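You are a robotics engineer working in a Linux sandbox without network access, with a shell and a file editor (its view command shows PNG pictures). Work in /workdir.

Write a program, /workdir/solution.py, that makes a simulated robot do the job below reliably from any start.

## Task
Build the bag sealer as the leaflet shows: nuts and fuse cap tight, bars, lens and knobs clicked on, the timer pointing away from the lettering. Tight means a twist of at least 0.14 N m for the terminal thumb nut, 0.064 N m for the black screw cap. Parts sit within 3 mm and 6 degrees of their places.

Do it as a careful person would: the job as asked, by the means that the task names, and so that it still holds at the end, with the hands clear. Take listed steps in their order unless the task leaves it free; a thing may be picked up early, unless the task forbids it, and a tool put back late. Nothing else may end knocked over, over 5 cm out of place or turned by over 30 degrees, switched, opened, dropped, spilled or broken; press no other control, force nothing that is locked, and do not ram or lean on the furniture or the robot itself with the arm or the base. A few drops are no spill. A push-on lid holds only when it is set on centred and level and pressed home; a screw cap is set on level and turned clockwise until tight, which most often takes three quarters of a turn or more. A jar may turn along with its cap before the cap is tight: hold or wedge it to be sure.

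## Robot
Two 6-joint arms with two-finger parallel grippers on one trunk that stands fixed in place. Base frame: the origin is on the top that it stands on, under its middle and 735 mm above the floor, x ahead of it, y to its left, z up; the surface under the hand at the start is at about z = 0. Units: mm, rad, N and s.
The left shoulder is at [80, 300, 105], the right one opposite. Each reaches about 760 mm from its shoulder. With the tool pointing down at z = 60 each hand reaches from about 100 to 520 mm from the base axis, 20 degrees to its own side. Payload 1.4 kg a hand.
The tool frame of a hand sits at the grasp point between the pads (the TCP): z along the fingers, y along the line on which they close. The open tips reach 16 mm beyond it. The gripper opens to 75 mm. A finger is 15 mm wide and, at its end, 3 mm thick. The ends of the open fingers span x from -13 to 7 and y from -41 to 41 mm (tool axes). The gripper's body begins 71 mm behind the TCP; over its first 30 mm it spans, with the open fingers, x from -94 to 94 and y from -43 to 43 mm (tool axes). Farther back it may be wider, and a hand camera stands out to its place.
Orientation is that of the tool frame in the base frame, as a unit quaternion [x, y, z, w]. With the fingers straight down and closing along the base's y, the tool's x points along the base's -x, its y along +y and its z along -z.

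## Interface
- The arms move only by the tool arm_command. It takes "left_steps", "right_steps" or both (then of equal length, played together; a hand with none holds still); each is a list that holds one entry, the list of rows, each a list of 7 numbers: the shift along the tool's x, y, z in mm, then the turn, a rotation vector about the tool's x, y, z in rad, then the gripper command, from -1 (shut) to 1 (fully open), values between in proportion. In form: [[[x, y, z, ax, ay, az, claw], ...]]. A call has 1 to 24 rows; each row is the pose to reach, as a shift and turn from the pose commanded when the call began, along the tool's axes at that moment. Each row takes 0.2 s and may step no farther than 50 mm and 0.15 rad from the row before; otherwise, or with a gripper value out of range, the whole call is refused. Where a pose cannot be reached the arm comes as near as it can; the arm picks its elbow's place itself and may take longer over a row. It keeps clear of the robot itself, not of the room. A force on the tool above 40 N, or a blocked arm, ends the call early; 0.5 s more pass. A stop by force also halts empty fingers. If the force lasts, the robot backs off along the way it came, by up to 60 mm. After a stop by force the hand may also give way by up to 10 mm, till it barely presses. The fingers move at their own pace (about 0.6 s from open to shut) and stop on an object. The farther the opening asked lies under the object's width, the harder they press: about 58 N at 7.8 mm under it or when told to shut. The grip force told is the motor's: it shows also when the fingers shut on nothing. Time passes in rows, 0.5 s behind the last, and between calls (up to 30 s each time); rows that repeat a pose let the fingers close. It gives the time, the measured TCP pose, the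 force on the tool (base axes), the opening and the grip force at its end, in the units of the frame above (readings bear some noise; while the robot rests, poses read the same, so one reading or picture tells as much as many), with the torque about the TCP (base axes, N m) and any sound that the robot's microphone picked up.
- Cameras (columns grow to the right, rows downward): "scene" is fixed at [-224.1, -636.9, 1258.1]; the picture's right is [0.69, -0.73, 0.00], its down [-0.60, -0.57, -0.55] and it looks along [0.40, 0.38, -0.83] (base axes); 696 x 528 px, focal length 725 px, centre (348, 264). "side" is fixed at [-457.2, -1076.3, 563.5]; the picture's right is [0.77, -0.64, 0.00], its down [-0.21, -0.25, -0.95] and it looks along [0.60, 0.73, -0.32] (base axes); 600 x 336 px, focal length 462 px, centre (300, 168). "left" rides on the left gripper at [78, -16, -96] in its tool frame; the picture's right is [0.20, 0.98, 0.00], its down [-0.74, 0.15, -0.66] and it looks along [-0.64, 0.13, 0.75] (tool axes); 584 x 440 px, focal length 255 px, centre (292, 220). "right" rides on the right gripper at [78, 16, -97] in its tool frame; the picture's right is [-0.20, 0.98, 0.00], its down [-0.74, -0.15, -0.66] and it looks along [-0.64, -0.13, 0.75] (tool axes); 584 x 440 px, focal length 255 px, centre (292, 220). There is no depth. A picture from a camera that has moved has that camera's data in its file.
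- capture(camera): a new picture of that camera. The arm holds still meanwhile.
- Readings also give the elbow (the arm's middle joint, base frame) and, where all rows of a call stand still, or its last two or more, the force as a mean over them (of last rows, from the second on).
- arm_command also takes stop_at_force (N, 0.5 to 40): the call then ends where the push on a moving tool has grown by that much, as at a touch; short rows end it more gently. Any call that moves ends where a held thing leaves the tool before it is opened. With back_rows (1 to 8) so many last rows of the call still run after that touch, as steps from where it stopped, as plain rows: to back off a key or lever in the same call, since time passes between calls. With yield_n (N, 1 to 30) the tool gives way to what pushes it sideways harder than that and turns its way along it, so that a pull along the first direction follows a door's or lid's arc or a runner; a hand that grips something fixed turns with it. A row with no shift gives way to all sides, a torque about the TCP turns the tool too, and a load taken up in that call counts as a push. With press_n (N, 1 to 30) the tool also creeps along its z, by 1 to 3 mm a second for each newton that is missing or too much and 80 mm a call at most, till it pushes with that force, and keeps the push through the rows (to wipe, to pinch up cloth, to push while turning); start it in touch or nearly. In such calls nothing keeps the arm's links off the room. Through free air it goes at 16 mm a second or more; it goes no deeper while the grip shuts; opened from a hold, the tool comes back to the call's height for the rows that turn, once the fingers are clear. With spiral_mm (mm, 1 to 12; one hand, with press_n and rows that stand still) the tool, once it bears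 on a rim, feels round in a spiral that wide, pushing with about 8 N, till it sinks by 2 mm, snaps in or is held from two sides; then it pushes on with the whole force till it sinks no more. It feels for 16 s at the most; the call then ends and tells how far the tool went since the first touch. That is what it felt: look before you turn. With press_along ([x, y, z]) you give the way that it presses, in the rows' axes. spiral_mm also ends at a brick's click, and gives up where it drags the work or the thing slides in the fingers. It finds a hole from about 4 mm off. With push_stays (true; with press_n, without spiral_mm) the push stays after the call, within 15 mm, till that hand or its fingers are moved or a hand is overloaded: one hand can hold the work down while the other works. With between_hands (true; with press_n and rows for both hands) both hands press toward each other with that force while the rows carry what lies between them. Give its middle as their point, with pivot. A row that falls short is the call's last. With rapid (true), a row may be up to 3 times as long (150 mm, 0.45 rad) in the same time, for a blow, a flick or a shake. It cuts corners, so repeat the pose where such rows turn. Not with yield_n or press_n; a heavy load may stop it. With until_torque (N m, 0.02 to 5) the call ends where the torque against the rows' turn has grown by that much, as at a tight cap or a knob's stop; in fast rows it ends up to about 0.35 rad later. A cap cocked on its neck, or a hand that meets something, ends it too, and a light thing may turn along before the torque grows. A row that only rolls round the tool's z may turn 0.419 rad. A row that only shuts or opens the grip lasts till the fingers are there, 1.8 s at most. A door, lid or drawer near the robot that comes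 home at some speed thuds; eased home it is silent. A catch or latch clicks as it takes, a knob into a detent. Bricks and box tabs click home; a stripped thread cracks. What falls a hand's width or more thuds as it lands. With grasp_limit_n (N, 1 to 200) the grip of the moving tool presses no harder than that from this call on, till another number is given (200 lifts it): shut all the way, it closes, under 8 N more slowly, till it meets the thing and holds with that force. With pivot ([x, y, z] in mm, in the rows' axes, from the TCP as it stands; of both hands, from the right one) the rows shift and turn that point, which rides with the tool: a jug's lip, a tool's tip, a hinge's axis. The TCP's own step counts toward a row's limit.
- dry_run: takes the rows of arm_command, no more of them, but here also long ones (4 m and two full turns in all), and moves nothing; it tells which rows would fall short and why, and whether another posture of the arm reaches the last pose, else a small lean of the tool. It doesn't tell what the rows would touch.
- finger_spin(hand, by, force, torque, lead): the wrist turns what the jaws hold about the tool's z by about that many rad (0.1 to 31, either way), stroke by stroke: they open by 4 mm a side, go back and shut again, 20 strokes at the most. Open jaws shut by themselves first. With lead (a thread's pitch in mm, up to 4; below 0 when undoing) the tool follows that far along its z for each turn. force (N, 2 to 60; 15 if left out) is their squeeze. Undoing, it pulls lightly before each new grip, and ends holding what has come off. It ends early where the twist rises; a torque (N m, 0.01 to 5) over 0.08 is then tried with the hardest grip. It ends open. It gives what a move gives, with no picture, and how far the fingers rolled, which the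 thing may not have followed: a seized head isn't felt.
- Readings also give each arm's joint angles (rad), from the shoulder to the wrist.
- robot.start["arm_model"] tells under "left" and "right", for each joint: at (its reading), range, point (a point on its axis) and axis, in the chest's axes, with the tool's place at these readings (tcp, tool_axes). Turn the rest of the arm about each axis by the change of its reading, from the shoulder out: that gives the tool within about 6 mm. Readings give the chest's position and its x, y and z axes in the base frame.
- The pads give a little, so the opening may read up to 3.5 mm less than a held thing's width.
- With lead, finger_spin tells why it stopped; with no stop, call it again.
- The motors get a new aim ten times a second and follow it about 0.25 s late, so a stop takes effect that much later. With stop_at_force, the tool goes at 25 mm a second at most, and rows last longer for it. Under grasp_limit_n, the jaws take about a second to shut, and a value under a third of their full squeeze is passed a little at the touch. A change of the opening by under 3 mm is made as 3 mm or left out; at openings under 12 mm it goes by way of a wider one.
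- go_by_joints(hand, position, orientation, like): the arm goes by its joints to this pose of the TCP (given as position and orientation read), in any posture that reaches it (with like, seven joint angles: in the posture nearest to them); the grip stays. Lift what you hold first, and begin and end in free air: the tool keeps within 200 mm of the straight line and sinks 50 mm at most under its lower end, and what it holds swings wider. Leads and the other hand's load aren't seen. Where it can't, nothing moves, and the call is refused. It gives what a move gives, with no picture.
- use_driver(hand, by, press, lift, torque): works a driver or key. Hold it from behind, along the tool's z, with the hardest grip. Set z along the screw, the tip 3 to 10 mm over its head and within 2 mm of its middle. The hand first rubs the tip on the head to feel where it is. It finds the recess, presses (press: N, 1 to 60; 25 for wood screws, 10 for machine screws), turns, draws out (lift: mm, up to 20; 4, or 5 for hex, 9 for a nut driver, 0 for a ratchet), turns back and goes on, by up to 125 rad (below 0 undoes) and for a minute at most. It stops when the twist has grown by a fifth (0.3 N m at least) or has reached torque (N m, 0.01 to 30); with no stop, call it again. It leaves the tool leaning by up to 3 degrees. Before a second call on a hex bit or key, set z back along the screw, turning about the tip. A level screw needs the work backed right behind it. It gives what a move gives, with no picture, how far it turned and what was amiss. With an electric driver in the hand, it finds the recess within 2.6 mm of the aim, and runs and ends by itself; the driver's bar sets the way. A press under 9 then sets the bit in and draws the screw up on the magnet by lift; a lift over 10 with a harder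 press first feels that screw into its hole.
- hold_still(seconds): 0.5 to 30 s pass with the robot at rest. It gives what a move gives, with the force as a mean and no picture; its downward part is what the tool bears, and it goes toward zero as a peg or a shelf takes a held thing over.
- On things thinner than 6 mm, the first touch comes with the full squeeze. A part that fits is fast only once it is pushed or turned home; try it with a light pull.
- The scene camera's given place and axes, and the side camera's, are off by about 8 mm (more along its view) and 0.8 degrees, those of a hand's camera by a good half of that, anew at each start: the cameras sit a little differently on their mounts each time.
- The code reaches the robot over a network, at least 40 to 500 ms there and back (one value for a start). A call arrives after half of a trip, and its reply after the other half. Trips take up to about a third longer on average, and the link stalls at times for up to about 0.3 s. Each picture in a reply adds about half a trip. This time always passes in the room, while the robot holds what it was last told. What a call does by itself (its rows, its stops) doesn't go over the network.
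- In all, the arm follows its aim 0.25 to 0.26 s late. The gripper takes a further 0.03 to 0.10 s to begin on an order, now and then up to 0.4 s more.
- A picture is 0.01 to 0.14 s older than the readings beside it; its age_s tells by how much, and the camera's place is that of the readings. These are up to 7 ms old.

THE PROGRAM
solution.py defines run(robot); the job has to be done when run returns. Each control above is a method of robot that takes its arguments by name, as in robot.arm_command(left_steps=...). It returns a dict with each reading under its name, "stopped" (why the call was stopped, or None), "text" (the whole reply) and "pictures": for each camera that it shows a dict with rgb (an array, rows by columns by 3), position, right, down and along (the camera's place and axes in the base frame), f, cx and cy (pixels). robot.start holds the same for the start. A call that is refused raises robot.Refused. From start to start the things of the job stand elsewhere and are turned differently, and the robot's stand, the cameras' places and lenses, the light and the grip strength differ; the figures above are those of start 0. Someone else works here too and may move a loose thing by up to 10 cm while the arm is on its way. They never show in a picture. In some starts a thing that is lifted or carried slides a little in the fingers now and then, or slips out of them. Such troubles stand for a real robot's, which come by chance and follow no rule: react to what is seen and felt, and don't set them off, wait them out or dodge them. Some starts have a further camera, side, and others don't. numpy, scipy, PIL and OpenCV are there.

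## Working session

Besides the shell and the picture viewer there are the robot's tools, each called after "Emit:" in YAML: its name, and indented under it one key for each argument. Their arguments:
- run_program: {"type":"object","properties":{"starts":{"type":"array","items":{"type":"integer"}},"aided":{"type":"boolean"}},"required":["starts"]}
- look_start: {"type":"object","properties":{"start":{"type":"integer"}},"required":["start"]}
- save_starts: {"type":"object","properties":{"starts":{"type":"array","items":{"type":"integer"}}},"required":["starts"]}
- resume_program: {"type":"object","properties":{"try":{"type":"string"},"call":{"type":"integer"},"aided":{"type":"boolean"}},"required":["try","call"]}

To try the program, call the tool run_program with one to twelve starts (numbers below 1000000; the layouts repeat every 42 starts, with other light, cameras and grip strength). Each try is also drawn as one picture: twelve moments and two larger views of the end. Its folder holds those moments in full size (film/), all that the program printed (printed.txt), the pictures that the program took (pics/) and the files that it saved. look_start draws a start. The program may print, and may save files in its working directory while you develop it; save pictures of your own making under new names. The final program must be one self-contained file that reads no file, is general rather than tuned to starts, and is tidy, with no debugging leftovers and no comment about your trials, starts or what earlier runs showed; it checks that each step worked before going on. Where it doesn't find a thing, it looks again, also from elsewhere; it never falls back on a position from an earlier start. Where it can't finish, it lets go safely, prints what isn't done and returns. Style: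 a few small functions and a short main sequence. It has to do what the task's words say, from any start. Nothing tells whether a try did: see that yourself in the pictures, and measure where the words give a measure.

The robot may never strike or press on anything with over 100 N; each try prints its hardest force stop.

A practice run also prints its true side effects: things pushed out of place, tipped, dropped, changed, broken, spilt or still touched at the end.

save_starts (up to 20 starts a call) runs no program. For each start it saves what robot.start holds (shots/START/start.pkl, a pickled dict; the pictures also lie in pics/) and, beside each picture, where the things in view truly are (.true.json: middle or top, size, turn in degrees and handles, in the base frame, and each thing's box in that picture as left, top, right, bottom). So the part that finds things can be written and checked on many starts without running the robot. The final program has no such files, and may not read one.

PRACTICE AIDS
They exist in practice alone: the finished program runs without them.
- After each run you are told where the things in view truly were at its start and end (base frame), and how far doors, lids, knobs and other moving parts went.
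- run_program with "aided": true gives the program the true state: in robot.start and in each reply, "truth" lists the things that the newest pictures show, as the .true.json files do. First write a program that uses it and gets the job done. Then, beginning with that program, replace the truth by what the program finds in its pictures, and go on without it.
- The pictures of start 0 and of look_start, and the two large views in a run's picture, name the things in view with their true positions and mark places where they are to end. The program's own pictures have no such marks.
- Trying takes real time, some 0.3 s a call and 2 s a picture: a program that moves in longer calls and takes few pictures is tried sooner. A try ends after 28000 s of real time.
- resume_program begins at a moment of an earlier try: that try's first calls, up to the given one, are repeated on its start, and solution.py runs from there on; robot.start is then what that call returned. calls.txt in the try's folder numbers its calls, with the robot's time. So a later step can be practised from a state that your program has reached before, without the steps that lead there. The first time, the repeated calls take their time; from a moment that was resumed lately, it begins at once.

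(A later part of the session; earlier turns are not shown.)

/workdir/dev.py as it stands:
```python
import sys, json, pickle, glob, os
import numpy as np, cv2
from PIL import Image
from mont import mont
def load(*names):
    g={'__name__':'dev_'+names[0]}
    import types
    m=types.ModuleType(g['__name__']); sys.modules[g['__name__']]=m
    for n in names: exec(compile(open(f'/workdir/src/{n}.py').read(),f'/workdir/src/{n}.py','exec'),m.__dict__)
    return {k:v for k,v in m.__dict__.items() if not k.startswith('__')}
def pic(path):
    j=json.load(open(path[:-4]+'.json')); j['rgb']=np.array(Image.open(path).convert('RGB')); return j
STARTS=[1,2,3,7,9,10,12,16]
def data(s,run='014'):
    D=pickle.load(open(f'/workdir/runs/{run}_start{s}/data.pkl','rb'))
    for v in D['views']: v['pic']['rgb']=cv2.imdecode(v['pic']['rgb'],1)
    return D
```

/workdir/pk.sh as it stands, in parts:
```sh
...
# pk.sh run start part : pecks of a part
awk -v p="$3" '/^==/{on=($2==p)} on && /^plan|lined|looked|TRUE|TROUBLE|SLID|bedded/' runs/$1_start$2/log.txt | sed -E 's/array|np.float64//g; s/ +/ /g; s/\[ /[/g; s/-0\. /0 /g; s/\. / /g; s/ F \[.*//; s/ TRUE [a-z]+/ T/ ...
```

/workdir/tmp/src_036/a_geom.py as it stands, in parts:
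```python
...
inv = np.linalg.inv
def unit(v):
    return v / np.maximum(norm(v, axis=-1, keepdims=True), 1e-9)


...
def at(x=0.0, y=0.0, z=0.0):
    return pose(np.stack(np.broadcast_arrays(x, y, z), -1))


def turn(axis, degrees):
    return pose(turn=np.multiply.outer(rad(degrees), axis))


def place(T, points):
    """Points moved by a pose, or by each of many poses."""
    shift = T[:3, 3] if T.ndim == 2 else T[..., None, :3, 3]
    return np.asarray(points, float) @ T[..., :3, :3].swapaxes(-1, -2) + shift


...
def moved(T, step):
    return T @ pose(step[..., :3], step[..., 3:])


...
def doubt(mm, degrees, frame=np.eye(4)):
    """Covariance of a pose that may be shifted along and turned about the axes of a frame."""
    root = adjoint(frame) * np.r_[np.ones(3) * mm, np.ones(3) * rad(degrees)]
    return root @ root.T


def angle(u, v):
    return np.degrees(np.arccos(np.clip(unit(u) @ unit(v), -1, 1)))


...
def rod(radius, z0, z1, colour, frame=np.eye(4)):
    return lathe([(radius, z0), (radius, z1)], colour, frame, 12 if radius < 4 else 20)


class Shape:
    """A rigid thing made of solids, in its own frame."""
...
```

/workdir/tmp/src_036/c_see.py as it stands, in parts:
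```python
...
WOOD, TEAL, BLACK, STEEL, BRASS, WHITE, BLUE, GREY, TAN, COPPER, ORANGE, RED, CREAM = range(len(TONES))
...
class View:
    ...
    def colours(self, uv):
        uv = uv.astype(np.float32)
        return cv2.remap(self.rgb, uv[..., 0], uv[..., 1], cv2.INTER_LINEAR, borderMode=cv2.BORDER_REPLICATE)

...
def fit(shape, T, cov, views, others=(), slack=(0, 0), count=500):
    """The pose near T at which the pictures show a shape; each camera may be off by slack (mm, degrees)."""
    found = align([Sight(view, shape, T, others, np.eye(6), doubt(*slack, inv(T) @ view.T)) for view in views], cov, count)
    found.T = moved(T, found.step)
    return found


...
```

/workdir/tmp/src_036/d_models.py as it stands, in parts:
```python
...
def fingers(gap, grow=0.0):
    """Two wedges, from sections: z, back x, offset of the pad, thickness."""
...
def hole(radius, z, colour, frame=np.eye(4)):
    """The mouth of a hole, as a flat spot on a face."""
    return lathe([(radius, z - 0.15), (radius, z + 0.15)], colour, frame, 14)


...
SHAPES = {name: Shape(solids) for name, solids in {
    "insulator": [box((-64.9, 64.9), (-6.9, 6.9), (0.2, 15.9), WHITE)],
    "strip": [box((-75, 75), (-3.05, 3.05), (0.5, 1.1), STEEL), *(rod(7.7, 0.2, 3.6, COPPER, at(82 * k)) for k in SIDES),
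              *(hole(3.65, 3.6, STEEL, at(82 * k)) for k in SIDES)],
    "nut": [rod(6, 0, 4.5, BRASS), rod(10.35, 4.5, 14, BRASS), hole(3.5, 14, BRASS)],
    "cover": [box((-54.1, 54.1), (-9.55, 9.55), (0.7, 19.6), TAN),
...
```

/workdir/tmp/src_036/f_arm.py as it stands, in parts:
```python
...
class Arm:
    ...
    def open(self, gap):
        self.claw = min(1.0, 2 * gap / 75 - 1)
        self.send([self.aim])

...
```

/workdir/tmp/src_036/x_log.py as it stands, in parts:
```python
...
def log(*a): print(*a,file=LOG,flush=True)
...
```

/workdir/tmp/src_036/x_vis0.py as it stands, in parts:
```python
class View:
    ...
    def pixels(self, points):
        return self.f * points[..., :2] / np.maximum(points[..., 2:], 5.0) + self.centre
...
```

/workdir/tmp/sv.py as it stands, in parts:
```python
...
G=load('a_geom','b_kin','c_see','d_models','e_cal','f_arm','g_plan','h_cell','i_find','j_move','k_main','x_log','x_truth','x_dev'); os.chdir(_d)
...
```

```bash
cd /workdir && for s in 15 3 21 18; do echo "--- $s"; awk '/^== nut/{f=1} /^== cover/{f=0} f' runs/037_start$s/log.txt | grep "^==\|TRUE\|RES nut\|TROUBLE\|^plan\|inspect\|>>" | sed 's/direct.*spots/sp/; s/contact //; s/  */ /g; s/array//g; s/np.float64//g' | cut -c1-130 | head -42; done; grep -h "RES nut" runs/037_start{15,3}/log.txt
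```

```text
--- 15
== nut t 709.8 cpu 185
plan nut left take 0.6 on 1.1 sp 0 [ 0 0 10] tilt -22.5 inset 11
 TRUE nut (([ 0.3, -0.2, 5.6]), 0, (178.0))
 TRUE nut (([ 0.3, -0.2, 5.6]), 0, (178.0))
 inspect 0.57 0.56 [-0.7 -0.1 5.6 0.8 0.2 0.1] [-0.6 0.2 5.4 2.5 0.7 -0.3]
 TRUE nut (([ 0.3, -0.2, 5.6]), 0, (178.0))
== nut t 758.4 cpu 189
plan nut left take 4.2 on 2.0 sp 0 [ 0 0 10] tilt -37.5 inset 11
 TRUE nut (([-0.4, -0.1, 1.6]), 177, (-127.0))
 TRUE nut (([-0.6, -1.1, 0.6]), 180, (-127.0))
 inspect 0.29 0.58 [-0.3 0.3 5.8 0.2 -0.6 -0. ] [-2.4 -0. -2.5 1.4 -0.6 -0.3]
 TRUE nut (([-0.6, -1.1, 0.6]), 180, (-127.0))
plan nut right take 0.6 on 0.5 sp 0 [ 0 0 10] tilt -15.0 inset 7
 TRUE nut (([-0.6, -1.1, 7.6]), 178, (176.0))
 TRUE nut (([ 0.4, -1.3, 0.6]), 180, (176.0))
 inspect 0.31 0.47 [-0.5 0.1 5.9 -0.4 0.3 0. ] [ 2.3 -0.4 0. 2.3 7.4 0.8]
 TRUE nut (([ 0.4, -1.3, 0.6]), 180, (176.0))
TROUBLE the nut is not where it was let go
RES nut [ 338.9 -194. 84.1] [ 7.9 -3. -4.9] tilt 2/180 False
--- 3
== nut t 995.6 cpu 256
plan nut left take 0.5 on 0.9 sp 0 [ 0 0 10] tilt -7.5 inset 11
 TRUE nut (([0.1, 0.1, 5.6]), 0, (-14.0))
 TRUE nut (([0.1, 0.1, 5.6]), 0, (-14.0))
 inspect 0.48 0.48 [-0.6 -0. 5.8 0.1 0.9 0.1] [-1.6 -0.2 6.4 0. 3.2 0.8]
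 TRUE nut (([0.1, 0.1, 5.6]), 0, (-14.0))
== nut t 1032.2 cpu 259
plan nut left take 1.4 on 4.7 sp 0 [ 0 0 10] tilt 60.0 inset 11
 TRUE nut (([-0.4, -0.5, 9.6]), 178, (0.0))
 TRUE nut (([-0.5, 0.5, 0.6]), 180, (-1.0))
 inspect 0.32 0.49 [-0.2 -0.2 5.9 -0.1 -1.3 0.2] [ 1.8 -0.2 -2.1 0.2 -4.7 -0.4]
 TRUE nut (([-0.5, 0.5, 0.6]), 180, (-1.0))
--- 21
== nut t 501.7 cpu 151
plan nut left take 2.0 on 0.8 sp 0 [ 0 0 10] tilt -7.5 inset 11
 TRUE nut (([ 0.2, -0.6, 5.6]), 0, (-97.0))
 TRUE nut (([ 0.2, -0.6, 5.6]), 0, (-97.0))
 inspect 0.55 0.56 [-0.8 -0. 5.6 0.2 1.5 -0. ] [-0.9 0.1 5.2 0.4 3.4 -0.7]
 TRUE nut (([ 0.2, -0.6, 5.6]), 0, (-97.0))
== nut t 557.4 cpu 154
plan nut left take 18.8 on 16.3 sp 160 [ 0 0 10] tilt -142.5 inset 13
TROUBLE the fingers did not get round the nut
RES nut [336.1 471.9 12.9] [-6.9 1.9 -0.1] tilt 180/180 True
plan nut left take 21.8 on 16.8 sp 160 [ 0 0 10] tilt -142.5 inset 13
TROUBLE the fingers did not get round the nut
RES nut [336.5 471.6 12.9] [-7.5 1.6 -0.1] tilt 180/180 True
plan nut left take 24.8 on 17.3 sp 160 [ 0 0 10] tilt -142.5 inset 13
TROUBLE the fingers did not get round the nut
RES nut [335.7 472.2 12.9] [-8.3 3.2 -0.1] tilt 180/180 True
plan nut left take 27.8 on 17.8 sp 160 [ 0 0 10] tilt -142.5 inset 13
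TROUBLE the fingers did not get round the nut
RES nut [336. 470.4 13.1] [-8. 1.4 0.1] tilt 0/180 True
plan nut left take 2.6 on 3.2 sp 0 [ 0 0 10] tilt -15.0 inset 11
 TRUE nut (([-0.3, 0.7, 7.6]), 180, (87.0))
 TRUE nut (([-0.3, 0.7, 0.6]), 180, (87.0))
 inspect 0.40 0.47 [-0.5 -0.3 5.9 0.4 0.2 0. ] [-0.2 -0.1 -1.9 -0.5 13.5 0.9]
 TRUE nut (([-0.3, 0.7, 0.6]), 180, (87.0))
TROUBLE the nut is not where it was let go
RES nut [322.6 -62.3 84.5] [-6.4 -0.3 -4.5] tilt 1/180 False
--- 18
== nut t 618.7 cpu 172
plan nut left take 3.7 on 3.8 sp 0 [ 0 0 10] tilt -45.0 inset 13
 TRUE nut (([ 0.5, 6.9, 14.6]), 177, (133.0))
TROUBLE the nut does not go in
RES nut [469.6 352.2 9.7] [-5.4 0.2 -2.3] tilt 40/132 False
RES nut [235.8 391. 13.1] [-4.2 0. 0.1] tilt 0/0 True
plan nut left take 3.2 on 4.7 sp 0 [ 0 0 10] tilt -60.0 inset 7
 TRUE nut (([-0.2, -0.3, 10.6]), 178, (109.0))
 TRUE nut (([ 0.7, -0.1, 0.6]), 180, (109.0))
 inspect 0.17 0.20 [ 0.1 -0.7 6.3 0.2 0.2 0. ] [ 1.6 -0.3 6.6 2. -1.5 0.5]
 TRUE nut (([ 0.7, -0.1, 0.6]), 180, (109.0))
TROUBLE the nut is not where it was let go
RES nut [276.2 74. 83.9] [-4.8 -1. -5.1] tilt 16/180 False
RES nut [233.7 391.3 13.1] [-6.3 0.3 0.1] tilt 0/0 True
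plan nut right take 2.1 on 0.8 sp 0 [ 0 0 10] tilt -15.0 inset 7
 TRUE nut (([-0.2, -0.3, 9.6]), 176, (80.0))
 TRUE nut (([-0.2, -0.3, 0.6]), 180, (80.0))
 inspect 0.33 0.53 [-0.7 0.2 5.8 0.2 0.4 -0.1] [-5. 0.5 0.2 1.2 19.8 -0.9]
 TRUE nut (([-0.2, -0.3, 0.6]), 180, (80.0))
plan nut left take 1.5 on 1.7 sp 0 [ 0 0 10] tilt 15.0 inset 7
 TRUE nut (([-1.2, -0.5, 12.6]), 177, (-85.0))
 TRUE nut (([ 0.7, -0.1, 0.6]), 180, (-86.0))
 inspect 0.39 0.56 [-0.7 0.1 5.8 -0.6 1. -0.1] [-3.2 -0.9 -1.1 -3.7 9.9 0.3]
 TRUE nut (([ 0.7, -0.1, 0.6]), 180, (-86.0))
plan nut right take 1.2 on 1.6 sp 0 [ 0 0 10] tilt -30.0 inset 7
 TRUE nut (([-0.4, 0.7, 8.6]), 176, (-101.0))
 TRUE nut (([-0.2, -0.3, 0.6]), 180, (-108.0))
 inspect 0.32 0.52 [-0.4 0.2 5.6 -0.2 -1. 0. ] [-1.7 0.1 -1.9 0.9 16.7 -0.5]
 TRUE nut (([-0.2, -0.3, 0.6]), 180, (-108.0))
plan nut left take 2.2 on 2.2 sp 0 [ 0 0 10] tilt 0.0 inset 7
 TRUE nut (([-1.2, -0.5, 10.6]), 180, (58.0))
 TRUE nut (([-1.2, -0.5, 0.6]), 180, (58.0))
 inspect 0.34 0.55 [-0.1 -0. 5.9 -0.1 0.1 -0.1] [-2.8 -0.1 -1.4 -1.5 15.4 -0.1]
 TRUE nut (([-1.2, -0.5, 0.6]), 180, (58.0))
== nut t 1373.5 cpu 307
plan nut left take 0.8 on 1.5 sp 0 [ 0 0 10] tilt 15.0 inset 11
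 TRUE nut (([-0. , 1.2, 5.6]), 0, (126.0))
 TRUE nut (([-0. , 1.2, 5.6]), 0, (126.0))
 inspect 0.63 0.63 [-0.6 -0.3 5.7 -0.1 0.6 0. ] [ 0.1 -0. 3. -0.1 1.3 -0.1]
 TRUE nut (([-0. , 1.2, 5.6]), 0, (126.0))
RES nut [303.1 380.2  13.1] [10.1  1.2  0.1] tilt 0/0 True
RES nut [503.1 371.    7.1] [11.1  1.   0.1] tilt 0/0 True
RES nut [312.4 381.3  14.1] [12.4  1.3 -0.9] tilt 24/24 False
RES nut [541.7 370.1   7.1] [10.7 -0.9  0.1] tilt 0/180 True
RES nut [ 338.9 -194.    84.1] [ 7.9 -3.  -4.9] tilt 2/180 False
RES nut [229.5 516.9   7.1] [1.5 7.9 0.1] tilt 0/0 True
RES nut [342.3 559.1   9.8] [1.3 8.1 0.8] tilt 47/46 False
RES nut [230.6 513.7   7.1] [1.6 6.7 0.1] tilt 0/0 True
RES nut [340.7 577.7  10.4] [ 1.7  7.7 -0.6] tilt 90/90 True
RES nut [226.8 516.9   7.1] [-2.2  9.9  0.1] tilt 0/0 True
RES nut [337.2 586.1  10.4] [-1.8 16.1 -0.6] tilt 90/90 True
```

```bash
cd /workdir && cat src/c_see.py; cat sn.py | head -30; for s in 15 3 21 18; do echo $s $(ls runs/037_start$s | grep "p_nut" | sed 's/_p_nut.pkl//' | tr '\n' ' '); done
```

```text
# ---------------------------------------------------------------- colours

TABLE = np.array([130.0, 106.0, 80.0])
# darkest tone, lightest tone and tolerance, under a light that shows the table top as TABLE
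TONES = np.array([
    [50, 40, 28, 200, 168, 130, 7],
    [22, 40, 42, 100, 172, 184, 9],
    [8, 8, 8, 80, 78, 76, 7],
    [25, 24, 22, 255, 252, 248, 16],
    [26, 17, 3, 245, 190, 65, 13],
    [65, 61, 55, 265, 255, 238, 8],
    [22, 28, 38, 100, 122, 150, 7],
    [65, 66, 65, 215, 220, 220, 7],
    [27, 18, 8, 210, 150, 88, 7],
    [60, 33, 15, 255, 172, 102, 12],
    [28, 13, 1, 240, 138, 28, 12],
    [22, 3, 2, 215, 62, 52, 12],
    [55, 50, 42, 245, 230, 204, 7]], np.float32)
WOOD, TEAL, BLACK, STEEL, BRASS, WHITE, BLUE, GREY, TAN, COPPER, ORANGE, RED, CREAM = range(len(TONES))


def mismatch(rgb, colour):
    """How far pixels are from a colour, in units of its tolerance."""
    tone = TONES[colour]
    span, rest = tone[..., 3:6] - tone[..., :3], rgb - tone[..., :3]
    share = np.clip((rest * span).sum(-1) / (span * span).sum(-1), 0, 1)
    return norm(rest - share[..., None] * span, axis=-1) / tone[..., 6] * 160 / (rgb.max(-1) + 40)


def likeness(rgb, colour):
    return 1 / (1 + (mismatch(rgb, colour) / 1.6) ** 4)


def table_tone(rgb):
    """The colour of the wood in a picture, if it shows enough of it."""
    pixels = rgb[::4, ::4].reshape(-1, 3).astype(float)
    red, green, blue = np.log(pixels + 12).T
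    wood = (abs(red - green - 0.24) < 0.14) & (abs(blue - green + 0.32) < 0.18)
    return [np.median(pixels[wood], 0)] if wood.mean() > 0.1 else []


# ---------------------------------------------------------------- fitting shapes to pictures

class View:
    """A picture, the pose of its camera, and the things that stand before the lens."""

    def __init__(self, picture, gain, T, near=()):
        self.rgb = cv2.GaussianBlur(picture["rgb"].astype(np.float32), (0, 0), 0.6) * gain.astype(np.float32)
        self.f, self.centre = picture["f"], np.array([picture["cx"], picture["cy"]]) - 0.5
        self.size = np.array(self.rgb.shape[1::-1]) * [1, 0.76]
        self.T, self.near = T, list(near)

    def pixels(self, points):
        """The pixels of points in the base frame, and whether the picture takes them in."""
        C = place(inv(self.T), points)
        uv = self.f * C[..., :2] / np.maximum(C[..., 2:], 5.0) + self.centre
        return uv, (C[..., 2] > 20) & (uv > 3).all(-1) & (uv < self.size - 4).all(-1)

    def colours(self, uv):
        uv = uv.astype(np.float32)
        return cv2.remap(self.rgb, uv[..., 0], uv[..., 1], cv2.INTER_LINEAR, borderMode=cv2.BORDER_REPLICATE)

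    def cast(self, things, points):
        """What the camera sees toward each point: how many mm beyond it, and in which colour."""
        eye = self.T[:3, 3]
        first, colour = np.full(len(points), np.inf), np.full(len(points), WOOD)
        for shape, T in things + [(shape, self.T @ U) for shape, U in self.near]:
            share, solid = shape.cast(place(inv(T), eye), place(inv(T), points))
            colour = np.where(share < first, shape.colours[solid], colour)
            first = np.minimum(first, share)
        return (first - 1) * norm(points - eye, axis=1), colour


def outline(view, shape, T, count):
    """Points on the edges that face the camera, but for those of broad faces seen at a graze, which act as mirrors."""
    eye = inv(T)[:3] @ view.T[:, 3]
    a, b = shape.points[shape.ends.T]
    facing = ((eye - a)[:, None] * shape.normals).sum(2) > 0
    edge = np.flatnonzero((facing[:, 0] != facing[:, 1]) | (facing.all(1) & shape.crease))
    a, b = a[edge], b[edge]
    sight = (a + b) / 2 - eye
    length = view.f * norm(np.cross(b - a, sight), axis=1) / (sight * sight).sum(1)
    total = np.cumsum(length)
    spacing = max(1.5, total[-1] / count)
    marks = np.arange(spacing / 2, total[-1], spacing)
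    k = np.searchsorted(total, marks)
    edge, points = edge[k], a[k] + (b - a)[k] * ((total[k] - marks) / length[k])[:, None]
    slant = (unit(eye - points)[:, None] * shape.normals[edge]).sum(2)
    shown = view.pixels(place(T, points))[1] & ~(shape.broad[edge] & (slant > 0) & (slant < 0.2)).any(1)
    return edge[shown], place(T, points[shown])


class Edges:
    """The visible edge points of a shape, and where across each the picture shows an edge of that kind."""

    def __init__(self, view, shape, T, others, reach, count):
        edge, points = outline(view, shape, T, count)
        sight = points - view.T[:3, 3]
        along = np.diff(shape.points[shape.ends[edge]], axis=1)[:, 0] @ T[:3, :3].T
        out = unit(np.cross(along, sight))
        out *= np.where((out * (shape.normals[edge].sum(1) @ T[:3, :3].T)).sum(1) < 0, -1, 1)[:, None]
        pixel = sight @ view.T[:3, 2:3] / view.f
        things = [(shape, T), *others]
        clear = view.cast(things, points)[0] > -0.7
        beyond, behind = view.cast(things, points + 1.5 * pixel * out)
        keep = clear & (beyond > -8)
        self.edge, self.points, pixel, out = edge[keep], points[keep], pixel[keep], out[keep]
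        self.offset = self.weight = np.zeros((0, 1))
        across = out @ view.T[:3, :2]
        self.slope = out / pixel / norm(across, axis=1, keepdims=True)
        if len(out):
            inside = shape.colours[shape.owner[self.edge]]
            head_on = (unit(sight[keep] @ T[:3, :3])[:, None] * shape.normals[self.edge]).sum(2).min(1) < -0.9
            self.search(view, unit(across), inside, behind[keep], head_on & (inside == BRASS), reach)

    def search(self, view, across, inside, outside, glares, reach):
        steps = np.arange(-reach - 2, reach + 2.1, 0.5)
        line = view.pixels(self.points)[0][:, None] + steps[:, None] * across[:, None]
        aside = (across[:, ::-1] * [1, -1])[:, None]
        rgb = sum(view.colours(line + k * aside) for k in (-0.8, 0, 0.8)) / 3
        change = norm(rgb[:, 2:] - rgb[:, :-2], axis=2)[:, 2:-2]
        before, here, after = change[:, :-2], change[:, 1:-1], change[:, 2:]
        offset = steps[4:-4] + 0.25 * (before - after) / np.minimum(before - 2 * here + after, -1e-6)
        strength = np.clip(here / (rgb[:, 4:-4].mean(2) + 25) / 0.12, 0, 1) ** 1.5 * ((here >= before) & (here > after))
        mirror = (inside == STEEL) & (outside != STEEL)
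        wrong = mismatch(rgb, np.where(mirror, outside, inside)[:, None])
        wrong[glares] = np.minimum(wrong, np.maximum(200 - rgb[..., :2].min(2), 0) / 15)[glares]
        inner, outer = wrong[:, :-8], wrong[:, 8:]
        inner, outer = np.where(mirror[:, None], (outer, inner), (inner, outer))
        border = np.clip(1.6 * (outer - inner) / (outer + 1), 0, 1)
        crease = 0.5 / (1 + (np.maximum(inner, outer) / 2.5) ** 4)
        weight = strength * np.where((inside == outside)[:, None], crease, np.maximum(border, 0.2 * crease))
        best = np.argsort(-weight + 1e-3 * abs(steps[4:-4]), axis=1)[:, :8]
        self.offset, self.weight = np.take_along_axis(offset, best, 1), np.take_along_axis(weight, best, 1)

    def pull(self, shift, blur):
        """Where each point should lie, given its present shift in pixels, and how sure that is."""
        weight = self.weight * np.exp(-0.5 * (np.clip((self.offset - shift[:, None]) / blur, -9, 9)) ** 2)
        total = weight.sum(1)
        return (weight * self.offset).sum(1) / (total + 1e-12), total / (total + 0.2)


@dataclass
class Sight:
    """A shape in a picture. H tells how the numbers sought move it; it may also be off by slack."""
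    view: View
    shape: Shape
    T: np.ndarray
    others: list
    H: np.ndarray
    slack: np.ndarray


@dataclass
class Fit:
    """The step found and the share of edge points that bear it out: for all sights together, and for each."""
    step: np.ndarray
    support: float
    steps: np.ndarray = None
    supports: list = None
    T: np.ndarray = None


def align(sights, cov, count=500, blur=20.0, mean=None):
    """The step of the numbers sought that lays the shapes' edges on those of the pictures, from coarse to fine."""
    mean = np.zeros(len(cov)) if mean is None else mean
    steps, eye = np.zeros((len(sights), 6)), np.eye(6)
    blur = np.clip(max(image_doubt(s.shape, s.T, s.H @ cov @ s.H.T + s.slack, s.view) for s in sights), 1.0, blur)
    while True:
        poses = [moved(s.T, step) for s, step in zip(sights, steps)]
        edges = [Edges(s.view, s.shape, T, s.others, int(2.5 * blur) + 1, count) for s, T in zip(sights, poses)]
        slopes = [np.c_[e.slope @ s.T[:3, :3], np.cross(e.points - T[:3, 3], e.slope) @ s.T[:3, :3]]
                  for s, e, T in zip(sights, edges, poses)]
        start, last = steps.copy(), blur < 1.5
        for blur in np.geomspace(blur, max(0.8, blur / 2.5), 7):
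            terms, sure = [], []
            for s, e, J, step, base in zip(sights, edges, slopes, steps, start):
                target, weight = e.pull(J @ (step - base), blur)
                sure.append(weight)
                weighted = J.T * weight / max(1.0, blur) ** 2
                terms.append(np.linalg.solve(eye + weighted @ J @ s.slack, weighted @ np.c_[J, target + J @ base]))
            common = np.linalg.solve(np.eye(len(cov)) + cov @ sum(s.H.T @ t[:, :6] @ s.H for s, t in zip(sights, terms)),
                                     mean + cov @ sum(s.H.T @ t[:, 6] for s, t in zip(sights, terms)))
            steps = np.array([s.H @ common + s.slack @ (t[:, 6] - t[:, :6] @ s.H @ common) for s, t in zip(sights, terms)])
        if last:
            support = lambda weights: weights.sum() / (len(weights) + 5)
            return Fit(common, support(np.concatenate(sure)), steps, [support(weights) for weights in sure])


def fit(shape, T, cov, views, others=(), slack=(0, 0), count=500):
    """The pose near T at which the pictures show a shape; each camera may be off by slack (mm, degrees)."""
    found = align([Sight(view, shape, T, others, np.eye(6), doubt(*slack, inv(T) @ view.T)) for view in views], cov, count)
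    found.T = moved(T, found.step)
    return found


def image_doubt(shape, T, cov, view):
    """By about how many pixels a pose's doubt moves the shape in a picture."""
    points = shape.points[view.pixels(place(T, shape.points))[1]][::7]
    if not len(points):
        return 0.0
    values, vectors = np.linalg.eigh(cov)
    roots = (vectors * np.sqrt(np.abs(values))).T
    here = view.pixels(place(T, points))[0]
    shifts = np.array([view.pixels(place(moved(T, root), points))[0] - here for root in roots])
    return np.sqrt(np.median((shifts ** 2).sum((0, 2))) / 2)
import sys; sys.path.insert(0,'/workdir')
from dev import *
globals().update(load('a_geom','c_see','d_models','x_dev'))
def show(f,w=110,scale=2,plain=False):
    d=pickle.load(open(f,'rb')); rgb=cv2.imdecode(d['rgb'],1)[...,::-1]
    v=View(dict(rgb=rgb,f=254.9,cx=292,cy=220),np.ones(3),d['T'],[(fingers(d['gap'],.7),inv(d['mount']))]); v.rgb=rgb.astype(np.float32)
    items=[(SHAPES.get(n) or body_shape(),T) for n,T in d['items']]
    sh,T=items[0]; c=place(T,(sh.points.min(0)+sh.points.max(0))/2)
    im=draw(v,[] if plain else items,scale,around(v,c,w),others=items); cv2.putText(im,f.split('/')[-2][-4:]+' '+f.split('/')[-1][:-4],(2,12),0,.45,(255,255,0)); return im
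if __name__=='__main__':
    import argparse
    a=argparse.ArgumentParser(); a.add_argument('f',nargs='+'); a.add_argument('-c',type=int,default=4); a.add_argument('-w',type=int,default=100); a.add_argument('-s',type=int,default=2); a.add_argument('-p',action='store_true')
    a=a.parse_args(); mont([show(f,a.w,a.s,a.p) for f in a.f],a.c)
15 s009 s010 s011 s013 s014 s015 s050 s051 s052 s060 s061 s062 s071 s072 s073
3 s009 s010 s011 s013 s014 s015 s074 s075 s076 s082 s083 s084
21 s009 s010 s011 s013 s014 s015 s037 s038 s039 s046 s047 s048 s049 s050 s051 s052 s053 s054 s055 s056 s057 s058 s059 s060
18 s009 s010 s011 s013 s014 s015 s040 s041 s042 s050 s051 s052 s060 s061 s062 s069 s070 s071 s079 s080 s081 s088 s089 s090 s097 s098 s099
```

```bash
cd /workdir && R=runs/037_start; python3 sn.py ${R}15/s051_* ${R}15/s061_* ${R}15/s062_* ${R}15/s072_* ${R}3/s014_* ${R}3/s083_* ${R}3/s084_* ${R}21/s047_* ${R}21/s059_* ${R}21/s060_* ${R}18/s041_* ${R}18/s051_* -w 50 -s 3 -c 4
```

```text
(no output)
```

View /workdir/tmp/m.png

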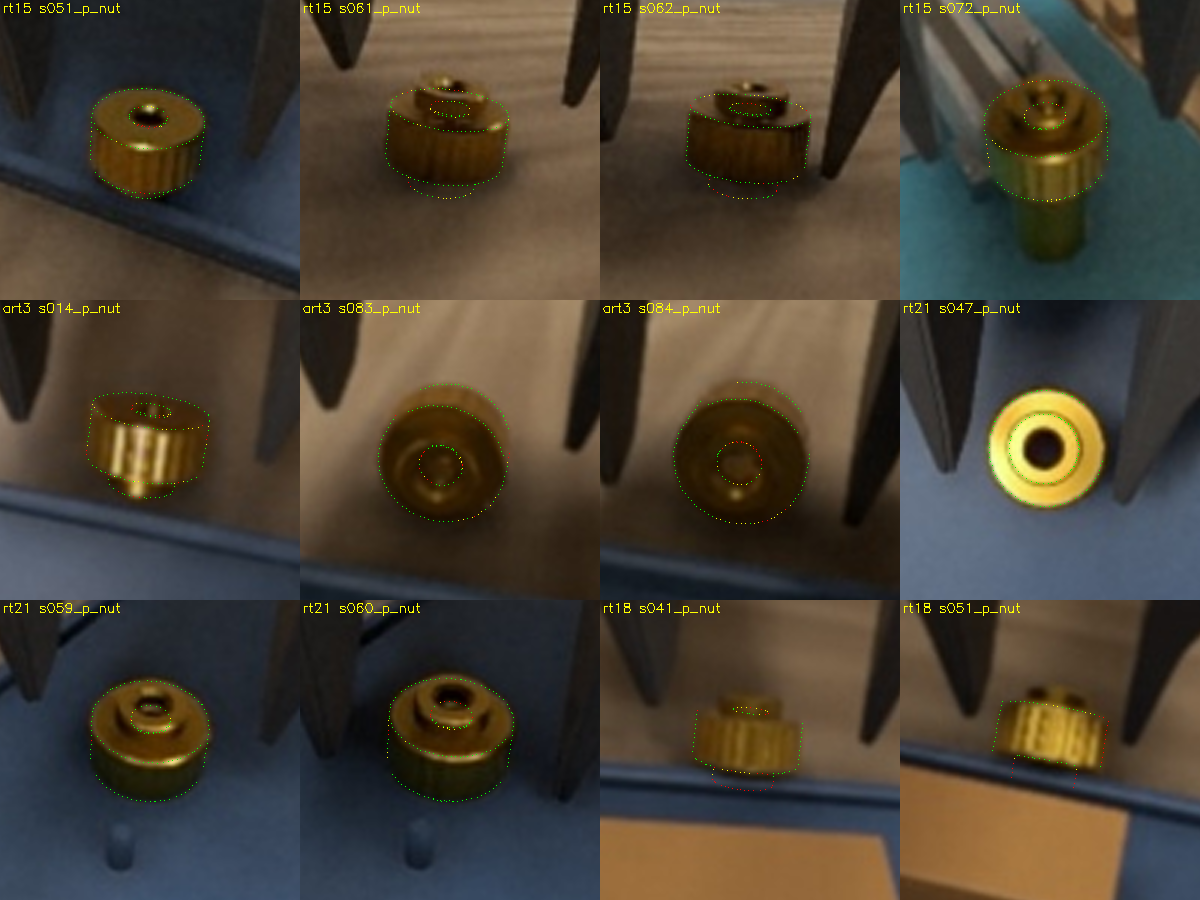

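```bash
cd /workdir/tmp && cat > t40.py <<'E'
from sv import *
import glob,sys,itertools
def load_view(f):
    d=pickle.load(open(f,'rb')); rgb=cv2.imdecode(d['rgb'],1)[...,::-1]
    v=View(dict(rgb=rgb,f=254.9,cx=292,cy=220),np.ones(3),d['T'],[(fingers(d['gap'],.7),inv(d['mount']))]); v.rgb=rgb.astype(np.float32)
    return v,d['items'][0][1]
def groups(run):
    fs=sorted(glob.glob(f'/workdir/runs/{run}/s*_p_nut.pkl')); n=lambda f:int(f.split('/')[-1][1:4]); G=[]
    for f in fs:
        if G and n(f)==n(G[-1][-1])+1 and len(G[-1])<3: G[-1].append(f)
        else: G.append([f])
    return [g for g in G if len(g)>=3]
WRONG={('037_start15',60),('037_start15',71),('037_start3',82),('037_start21',58),*(('037_start18',k) for k in (40,50,60,69,79,88))}
N0=SHAPES['nut']
N1=Shape([rod(6, 0, 4.5, BRASS), rod(10.35, 4.5, 14, BRASS), hole(3.5, 14, BRASS), hole(3.5, 0, BRASS)])
N2=Shape([rod(6, 0, 4.5, BRASS), rod(10.35, 4.5, 14, BRASS), hole(2.8, 14, BRASS), hole(2.8, 0, BRASS)])
FL=at(0,0,18.5)@turn(X,180)
def cases():
    for run in sorted(os.path.basename(p) for p in glob.glob('/workdir/runs/03[67]_*')):
        for g in groups(run):
            V=[load_view(f) for f in g[:2]]; k=int(g[0].split('/')[-1][1:4])
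            yield run,k,(run,k) in WRONG,[v for v,_ in V],V[1][1]
if __name__=='__main__':
  for run,k,wrong,views,T in cases():
    out=[]
    for N in (N0,N1,N2):
        a,b=(fit(N,U,doubt(1.5,3,at(0,0,9)),views,(),(0.4,0.15),300).support for U in (T,T@FL))
        out.append('%.2f %+.2f'%(a,b-a))
    print(run[2:].replace('_start',':'),k,'WRONG' if wrong else '     ','tilt %3.0f view %3.0f'%(angle(T[:3,2],Z),angle(T[:3,2],views[1].T[:3,3]-T[:3,3])),' | '.join(out))
E
OMP_NUM_THREADS=1 python3 t40.py
```

```text
6:108 66       tilt   0 view  42 0.64 -0.09 | 0.64 -0.13 | 0.63 -0.10
6:108 79       tilt   0 view  56 0.63 -0.08 | 0.63 -0.14 | 0.63 -0.12
6:43 21       tilt   0 view  37 0.59 -0.06 | 0.59 -0.08 | 0.60 -0.10
6:43 31       tilt   1 view  38 0.59 -0.05 | 0.58 -0.10 | 0.58 -0.07
6:46 22       tilt   0 view  45 0.61 -0.05 | 0.61 -0.11 | 0.63 -0.11
6:46 34       tilt  26 view  61 0.66 -0.09 | 0.65 -0.10 | 0.67 -0.11
6:47 20       tilt   0 view  38 0.59 -0.02 | 0.59 -0.09 | 0.59 -0.06
6:47 29       tilt   0 view  16 0.67 -0.12 | 0.67 -0.10 | 0.66 -0.13
6:48 22       tilt   1 view  46 0.61 -0.05 | 0.60 -0.11 | 0.63 -0.11
6:48 33       tilt   0 view  52 0.57 -0.09 | 0.57 -0.11 | 0.60 -0.13
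6:50 63       tilt   1 view  39 0.62 -0.08 | 0.62 -0.12 | 0.61 -0.10
6:50 74       tilt   1 view  44 0.59 -0.05 | 0.59 -0.11 | 0.63 -0.13
6:53 19       tilt   0 view  39 0.60 -0.03 | 0.60 -0.07 | 0.59 -0.04
6:53 29       tilt   0 view  52 0.66 -0.08 | 0.66 -0.12 | 0.64 -0.09
6:54 24       tilt   0 view  39 0.63 -0.05 | 0.63 -0.11 | 0.65 -0.11
6:54 33       tilt  90 view  87 0.67 -0.23 | 0.67 -0.26 | 0.65 -0.23
6:55 22       tilt   1 view  45 0.62 -0.05 | 0.62 -0.14 | 0.66 -0.13
6:55 32       tilt  26 view  60 0.58 -0.08 | 0.58 -0.09 | 0.59 -0.11
6:56 26       tilt   0 view  45 0.61 -0.04 | 0.61 -0.10 | 0.62 -0.08
6:56 37       tilt  27 view  56 0.64 -0.08 | 0.64 -0.11 | 0.64 -0.10
6:56 40       tilt  27 view  67 0.58 -0.06 | 0.58 -0.04 | 0.57 -0.03
6:93 19       tilt   1 view  37 0.65 -0.07 | 0.65 -0.13 | 0.63 -0.10
6:93 28       tilt   0 view  43 0.59 -0.04 | 0.59 -0.09 | 0.61 -0.09
7:15 9       tilt   1 view  51 0.64 -0.08 | 0.64 -0.12 | 0.63 -0.10
7:15 13       tilt   0 view  39 0.67 -0.09 | 0.67 -0.13 | 0.68 -0.13
7:15 50       tilt  23 view  53 0.69 -0.10 | 0.69 -0.15 | 0.69 -0.14
7:15 60 WRONG tilt   0 view  64 0.59 +0.09 | 0.59 +0.08 | 0.59 +0.07
7:15 71 WRONG tilt   4 view  47 0.62 -0.01 | 0.62 -0.00 | 0.60 +0.01
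7:18 9       tilt   0 view  40 0.59 -0.06 | 0.58 -0.10 | 0.63 -0.13
7:18 13       tilt   0 view  20 0.70 -0.25 | 0.70 -0.26 | 0.72 -0.26
7:18 40 WRONG tilt  37 view  74 0.51 +0.16 | 0.51 +0.15 | 0.51 +0.14
7:18 50 WRONG tilt  44 view  90 0.47 +0.08 | 0.46 +0.09 | 0.47 +0.08
7:18 60 WRONG tilt   2 view  45 0.63 +0.04 | 0.63 +0.02 | 0.66 -0.01
7:18 69 WRONG tilt   6 view  22 0.57 -0.03 | 0.56 -0.02 | 0.57 -0.01
7:18 79 WRONG tilt   5 view  60 0.60 +0.06 | 0.60 +0.04 | 0.62 +0.03
7:18 88 WRONG tilt   4 view  39 0.61 -0.04 | 0.61 -0.04 | 0.60 -0.03
7:18 97       tilt   0 view  19 0.67 -0.22 | 0.67 -0.24 | 0.70 -0.28
7:21 9       tilt   0 view  37 0.56 -0.03 | 0.55 -0.08 | 0.55 -0.06
7:21 13       tilt   0 view  49 0.62 -0.06 | 0.62 -0.12 | 0.62 -0.10
7:21 37       tilt   0 view  37 0.59 -0.01 | 0.59 -0.07 | 0.61 -0.06
7:21 46       tilt 180 view 175 0.76 -0.02 | 0.75 -0.00 | 0.70 -0.02
7:21 49       tilt 180 view 175 0.77 -0.02 | 0.75 -0.00 | 0.71 -0.00
7:21 52       tilt 180 view 175 0.77 -0.02 | 0.75 -0.00 | 0.70 -0.02
7:21 55       tilt 180 view 175 0.77 -0.02 | 0.75 -0.00 | 0.70 -0.01
7:21 58 WRONG tilt   0 view  43 0.72 -0.03 | 0.72 -0.04 | 0.72 -0.05
7:3 9       tilt   1 view  39 0.51 -0.05 | 0.51 -0.10 | 0.52 -0.09
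7:3 13       tilt  46 view  68 0.60 -0.19 | 0.60 -0.12 | 0.62 -0.14
7:3 74       tilt   1 view  39 0.52 -0.03 | 0.53 -0.07 | 0.52 -0.06
7:3 82 WRONG tilt  90 view  26 0.62 -0.00 | 0.62 -0.01 | 0.61 -0.00
```

```bash
cd /workdir/tmp && cat > t41.py <<'E'
from t40 import *
def boss(T,views):
    found=fit(N1,T,doubt(1.5,3,at(0,0,9)),views,(),(0.4,0.15),300); dark=[]
    rings=np.multiply.outer([4.6,1.8,0.9],turn(Z,np.arange(0,360,15))[:,:3,0])
    for view,step in zip(views,found.steps):
        U=moved(T,step); c=unit(view.T[:3,3]-U[:3,3])@U[:3,2]
        light=np.log(view.colours(view.pixels(place(U,rings+14*(c>0)*Z))[0])[...,0]+5)
        dark.append((np.median(light[0])-np.median(light[1:]))*min(1,max(0,abs(c)-0.25)*3))
    return found.support,np.mean(dark)
if __name__=='__main__':
  R=[]
  for run,k,wrong,views,T in cases():
    a,b=(np.array(boss(U,views)) for U in (T,T@FL))
    R.append((not wrong,(b-a)@[1,0.1],'%s %d %s view %3.0f  %+.2f %+.2f'%(run[2:].replace('_start',':'),k,'WRONG' if wrong else '     ',angle(T[:3,2],views[1].T[:3,3]-T[:3,3]),*(b-a))))
  R.sort(key=lambda r:(r[0],-r[1]))
  for r in R[:22]: print('%+.3f'%r[1],r[2])
E
OMP_NUM_THREADS=1 python3 t41.py; cd ..; grep -h "RES knob\|RES fuse" runs/037_start{17,20,23,29,25,16,19,22}/log.txt | grep -v "tilt 0/0" | head -30; grep "knob" runs/037_start17/log.txt | head -30
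```

```text
+0.150 7:18 40 WRONG view  74  +0.15 +0.04
+0.116 7:15 60 WRONG view  64  +0.08 +0.36
+0.088 7:18 50 WRONG view  90  +0.09 +0.00
+0.074 7:18 60 WRONG view  45  +0.02 +0.52
+0.062 7:18 79 WRONG view  60  +0.04 +0.19
+0.035 7:21 58 WRONG view  43  -0.04 +0.71
+0.018 7:15 71 WRONG view  47  -0.00 +0.22
+0.003 7:18 69 WRONG view  22  -0.02 +0.21
-0.015 7:18 88 WRONG view  39  -0.04 +0.26
-0.052 7:3 82 WRONG view  26  -0.01 -0.38
-0.004 7:21 46       view 175  -0.00 -0.03
-0.006 7:21 55       view 175  -0.00 -0.04
-0.007 7:21 52       view 175  -0.00 -0.02
-0.007 7:21 49       view 175  -0.00 -0.02
-0.054 6:56 40       view  67  -0.04 -0.19
-0.094 6:47 29       view  16  -0.10 +0.05
-0.123 6:55 32       view  60  -0.09 -0.34
-0.128 7:3 13       view  68  -0.12 -0.05
-0.153 6:46 34       view  61  -0.10 -0.57
-0.209 7:3 74       view  39  -0.07 -1.36
-0.210 7:18 9       view  40  -0.10 -1.10
-0.212 6:56 37       view  56  -0.11 -1.06
RES knob [ 431.  -325.2   29.5] [-2.   2.8  6.5] tilt 162/66 False
RES knob NOT FOUND [[433.0, -328.0, 23.0]]
RES knob NOT FOUND [[434.0, -328.0, 23.0]]
RES knob [ 427.3 -325.5   29.2] [-6.7  2.5  6.2] tilt 120/66 True
RES knob NOT FOUND [[434.0, -328.0, 23.0]]
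RES knob NOT FOUND [[434.0, -328.0, 23.0]]
RES fuse [ 265.8 -197.4    9. ] [-3.2 -1.4 -7. ] tilt 90/61 True
RES fuse [ 265.7 -197.3    9. ] [-3.3 -1.3 -7. ] tilt 90/61 True
RES fuse [ 281.8 -192.2    9.9] [12.8  3.8 -6.1] tilt 58/61 False
RES fuse [ 279.6 -190.3   11.2] [10.6  5.7 -4.8] tilt 65/61 False
RES fuse [407.3 468.1  18.9] [138.3 664.1   2.9] tilt 89/61 False
RES fuse [378.5 205.2   3. ] [105.5 407.2  -6. ] tilt 90/90 True
RES fuse [ 249.2 -251.     9. ] [ 0.2  2.  -0. ] tilt 90/90 True
RES fuse [ 247.1 -252.4    9. ] [-1.9  0.6 -0. ] tilt 90/90 True
RES fuse [ 249.2 -251.     9. ] [ 0.2  2.  -0. ] tilt 90/90 True
RES fuse [ 248.7 -251.1    9. ] [-0.3  1.9 -0. ] tilt 90/90 True
RES fuse [ 282.2 -352.5    9. ] [ 0.2  0.5 -0. ] tilt 90/90 True
RES fuse [ 281.8 -350.2    9. ] [-0.2  0.8 -0. ] tilt 90/90 True
    knob 0.69 14 0.69 bur 0.00 [ 439.4 -321.8   20.6] 0
      down knob True 0.2 2.4  0.69 0.69
RES knob [ 439.2 -321.9   23. ] [ 3.2  3.1 -0. ] tilt 0/0 True
plan knob right take 1.1 on 1.4 direct 2.5 spots 0 contact [ 0  0 26] tilt -30.0 inset 7
DROP knob h 54 tilt -34 [ 452.3 -317.1   50.4]
    still knob 0.48
      down knob False 16.4 7.7  0.49 0.42
RES knob [ 431.  -325.2   29.5] [-2.   2.8  6.5] tilt 162/66 False
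    still knob 0.41
    knob 0.08 3 0.08 bur 0.00 [419.7 -70.4  51.3] 6
    knob 0.43 14 0.43 bur 0.00 [ 427.2 -325.9   29. ] 142
    knob 0.30 14 0.30 bur 0.00 [ 71.8 188.4  35.4] 123
    knob 0.24 9 0.24 bur 0.00 [ 84.3 189.5  32.1] 124
    knob 0.38 4 0.38 bur 0.00 [ 422.7 -329.8   27.8] 116
    knob 0.06 14 0.06 bur 0.04 [458.4 325.9  24.6] 113
    knob 0.12 14 0.12 bur 0.00 [  80.9 -178.5   31.1] 97
    knob 0.09 13 0.09 bur 0.00 [  89.4 -166.3   21.4] 6
    knob 0.06 14 0.06 bur 0.02 [412.  442.6  27.2] 134
    knob 0.07 5 0.07 bur 0.00 [  84.  -157.4   30.6] 110
    knob 0.43 26 0.43 bur 0.00 [ 427.2 -325.9   29. ] 142
    knob 0.25 26 0.25 bur 0.00 [ 70.3 185.1  32.5] 122
    knob 0.05 26 0.05 bur 0.16 [ 303.  -201.3   24.2] 130
    knob 0.24 18 0.24 bur 0.00 [ 84.3 189.5  32.1] 124
    knob 0.02 8 0.02 bur 0.09 [ 295.7 -211.9   28.6] 111
    knob -0.01 26 -0.01 bur 0.17 [ 431.4 -222.3   28. ] 105
    knob 0.38 8 0.38 bur 0.00 [ 422.7 -329.8   27.8] 116
    knob -0.28 20 -0.28 bur 0.35 [ 441.8 -231.1   16.4] 165
    knob 0.16 26 0.16 bur 0.03 [ 401.9 -237.4   48.9] 123
RES knob NOT FOUND [[433.0, -328.0, 23.0]]
== knob t 1374.5 cpu 280
```

```bash
cd /workdir && awk '/^== fuse/{f=1} f' runs/037_start16/log.txt | grep -v "^    [a-z]* -\?0\.\|down\|still\|^RES [^f]\|dry\|bore\|calib\|way\|^tray\|^body\|leaflet" | cut -c1-170 | head -40; python3 - <<'E'
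import json,collections
C=collections.defaultdict(list)
for s in range(42):
    S={}
    for c in ('scene','left','right'):
        t=json.load(open(f'/workdir/shots/{s}/pics/000_{c}.true.json')); t=t if isinstance(t,list) else t.get('things',t)
        for x in t: S[(x['name'],tuple(x['centre']))]=x
    for x in S.values():
        if x.get('tilt',0)>3: C[x['name']].append((s,x['tilt']))
for k,v in C.items(): print(k,v)
E
```

```text
== fuse t 1375.3 cpu 450
plan fuse right take 16.2 on 46.6 direct inf spots 154 contact [ 0  0 27] tilt -90.0 inset 13
    see h40 [59.5] [ 1.6 -0.7 -1.2  0.9  0.  -0. ] miss [ 1.2 -0.2 41.3  0.   0.2  1.3]
    settled 0 0.8 [-1.1]
    see h14 [58.9 52.6] [ 1.3 -2.  -0.2  0.8  0.  -0.1] miss [-0.6 -0.1 14.9 -0.   0.1  0. ]
    settled 2 0.6 [-2.]
    see h0 [54.7 53.5 57.2] [ 2.3 -1.9  0.3  0.3 -0.  -0. ] miss [-0.3 -0.2  2.9  0.2  0.  -0.5]
  gap 5.3 width 6 16.7
  TRUE fuse (array([450.4,  20.2, -69. ]), 90, np.float64(-91.0))
plan fuse right take 22.4 on 6.1 direct 28.5 spots 154 contact [ 0  0 27] tilt -60.0 inset 13
    see h40 [50.] [ 2.8  0.1 -3.5  0.3  0.4  0. ] miss [-16.3   0.2  39.   -0.3   0.9   0.3]
    settled 1 0.7 [-1.9]
    see h14 [41.3 36.5] [ 1.2  1.1 -3.2  0.4  0.8  0. ] miss [-7.   0.7 12.6  0.   0.2 -0.1]
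    UNSETTLED 1.4 [-6.4] extra [[0, 0, 0, 25, 0, 0], [21, 25, 25, 0, 24, 0], [-2, -4, -4, -13, -4, -5], [4, 4, 4, -10, 0, -1]]
    see h0 [37.5 35.7 48.3] [ 0.6  1.  -4.6  0.3  0.6  0. ] miss [-2.9  0.4  4.9 -0.  -1.  -0.5]
TROUBLE the fingers did not get round the fuse
RES fuse [ 282.2 -352.5    9. ] [ 0.2  0.5 -0. ] tilt 90/90 True
plan fuse right take 25.6 on 9.1 direct 34.7 spots 150 contact [ 0  0 27] tilt -60.0 inset 13
    see h40 [46.8] [ 2.5 -4.2  4.  -1.4  0.  -0. ] miss [-22.6  -1.6  35.8   0.4   0.2  -1.4]
    settled 0 0.7 [-0.4]
    see h14 [43.4 42.1] [ 3.1 -2.9 -2.5  1.   0.1 -0. ] miss [-2.5 -0.  15.8 -1.4 -0.3  1.9]
    UNSETTLED 2.8 [-7.7] extra [[0, 0, 0, 25, 0, 0], [22, 25, 25, 0, 12, 8], [-2, -4, -4, -13, -4, -5], [12, 4, 4, -10, 8, -1]]
    see h0 [37.6 38.9 53. ] [ 4.2 -3.3 -4.2 -0.6  0.3 -0. ] miss [-5.   1.4  7.2  1.2 -1.6 -2.6]
TROUBLE the fingers did not get round the fuse
RES fuse [ 281.8 -350.2    9. ] [-0.2  0.8 -0. ] tilt 90/90 True
plan fuse right take 16.7 on 59.0 direct inf spots 152 contact [ 0  0 27] tilt 90.0 inset 13
    see h40 [60.7] [-2.2 -1.1 -0.9  2.3  0.2  0. ] miss [ 0.8 -2.8 41.6 -0.1  0.3 -2.1]
    settled 1 0.7 [-0.8]
    see h14 [60.8 59.6] [-2.6 -1.7 -1.4  2.1  0.3  0. ] miss [-0.4 -1.2 15.2  0.   0.5 -0.3]
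    UNSETTLED 0.1 [-3.] extra [[0, 0, 0, 25, 0, 0], [3, 25, 14, 0, 1, 0], [-10, -4, -4, -11, -12, -3], [16, 12, 25, -10, 8, 5]]
    see h0 [60.7 58.6 59.6] [-2.9 -1.7 -1.5  1.9  0.4  0. ] miss [-0.6 -0.3  3.2  0.1 -0.3  0.1]
  gap 5.3 width 6 17.9
  TRUE fuse (array([256.2,  27.8, -75. ]), 90, np.float64(1.0))
CAP
LEFT ['fuse', 'cap']
end t 1867.4 cpu 574.139599712
black screw cap [(0, 89), (1, 90), (2, 90), (3, 90), (4, 90), (5, 90), (7, 89), (8, 90), (9, 90), (11, 90), (12, 90), (13, 90), (14, 90), (15, 90), (17, 90), (18, 90), (20, 90), (21, 90), (22, 90), (24, 90), (25, 90), (26, 90), (28, 90), (29, 90), (30, 90), (31, 90), (32, 90), (33, 90), (34, 90), (35, 90), (37, 90), (39, 90), (40, 90), (41, 90)]
red hinge pin [(1, 13), (9, 11), (11, 12), (18, 16), (19, 96), (20, 23), (22, 45), (24, 125), (26, 10), (32, 25), (35, 32), (40, 8), (41, 90)]
terminal thumb nut [(2, 27), (3, 46), (4, 27), (7, 26), (10, 28), (12, 90), (13, 27), (14, 27), (19, 22), (25, 46), (26, 28), (29, 30), (31, 27), (32, 90), (34, 28), (35, 31), (39, 46), (39, 30)]
clamp bar [(2, 98), (3, 98), (10, 98), (24, 98), (25, 98), (30, 98), (34, 98)]
orange lamp lens [(9, 90), (10, 180), (41, 90)]
```

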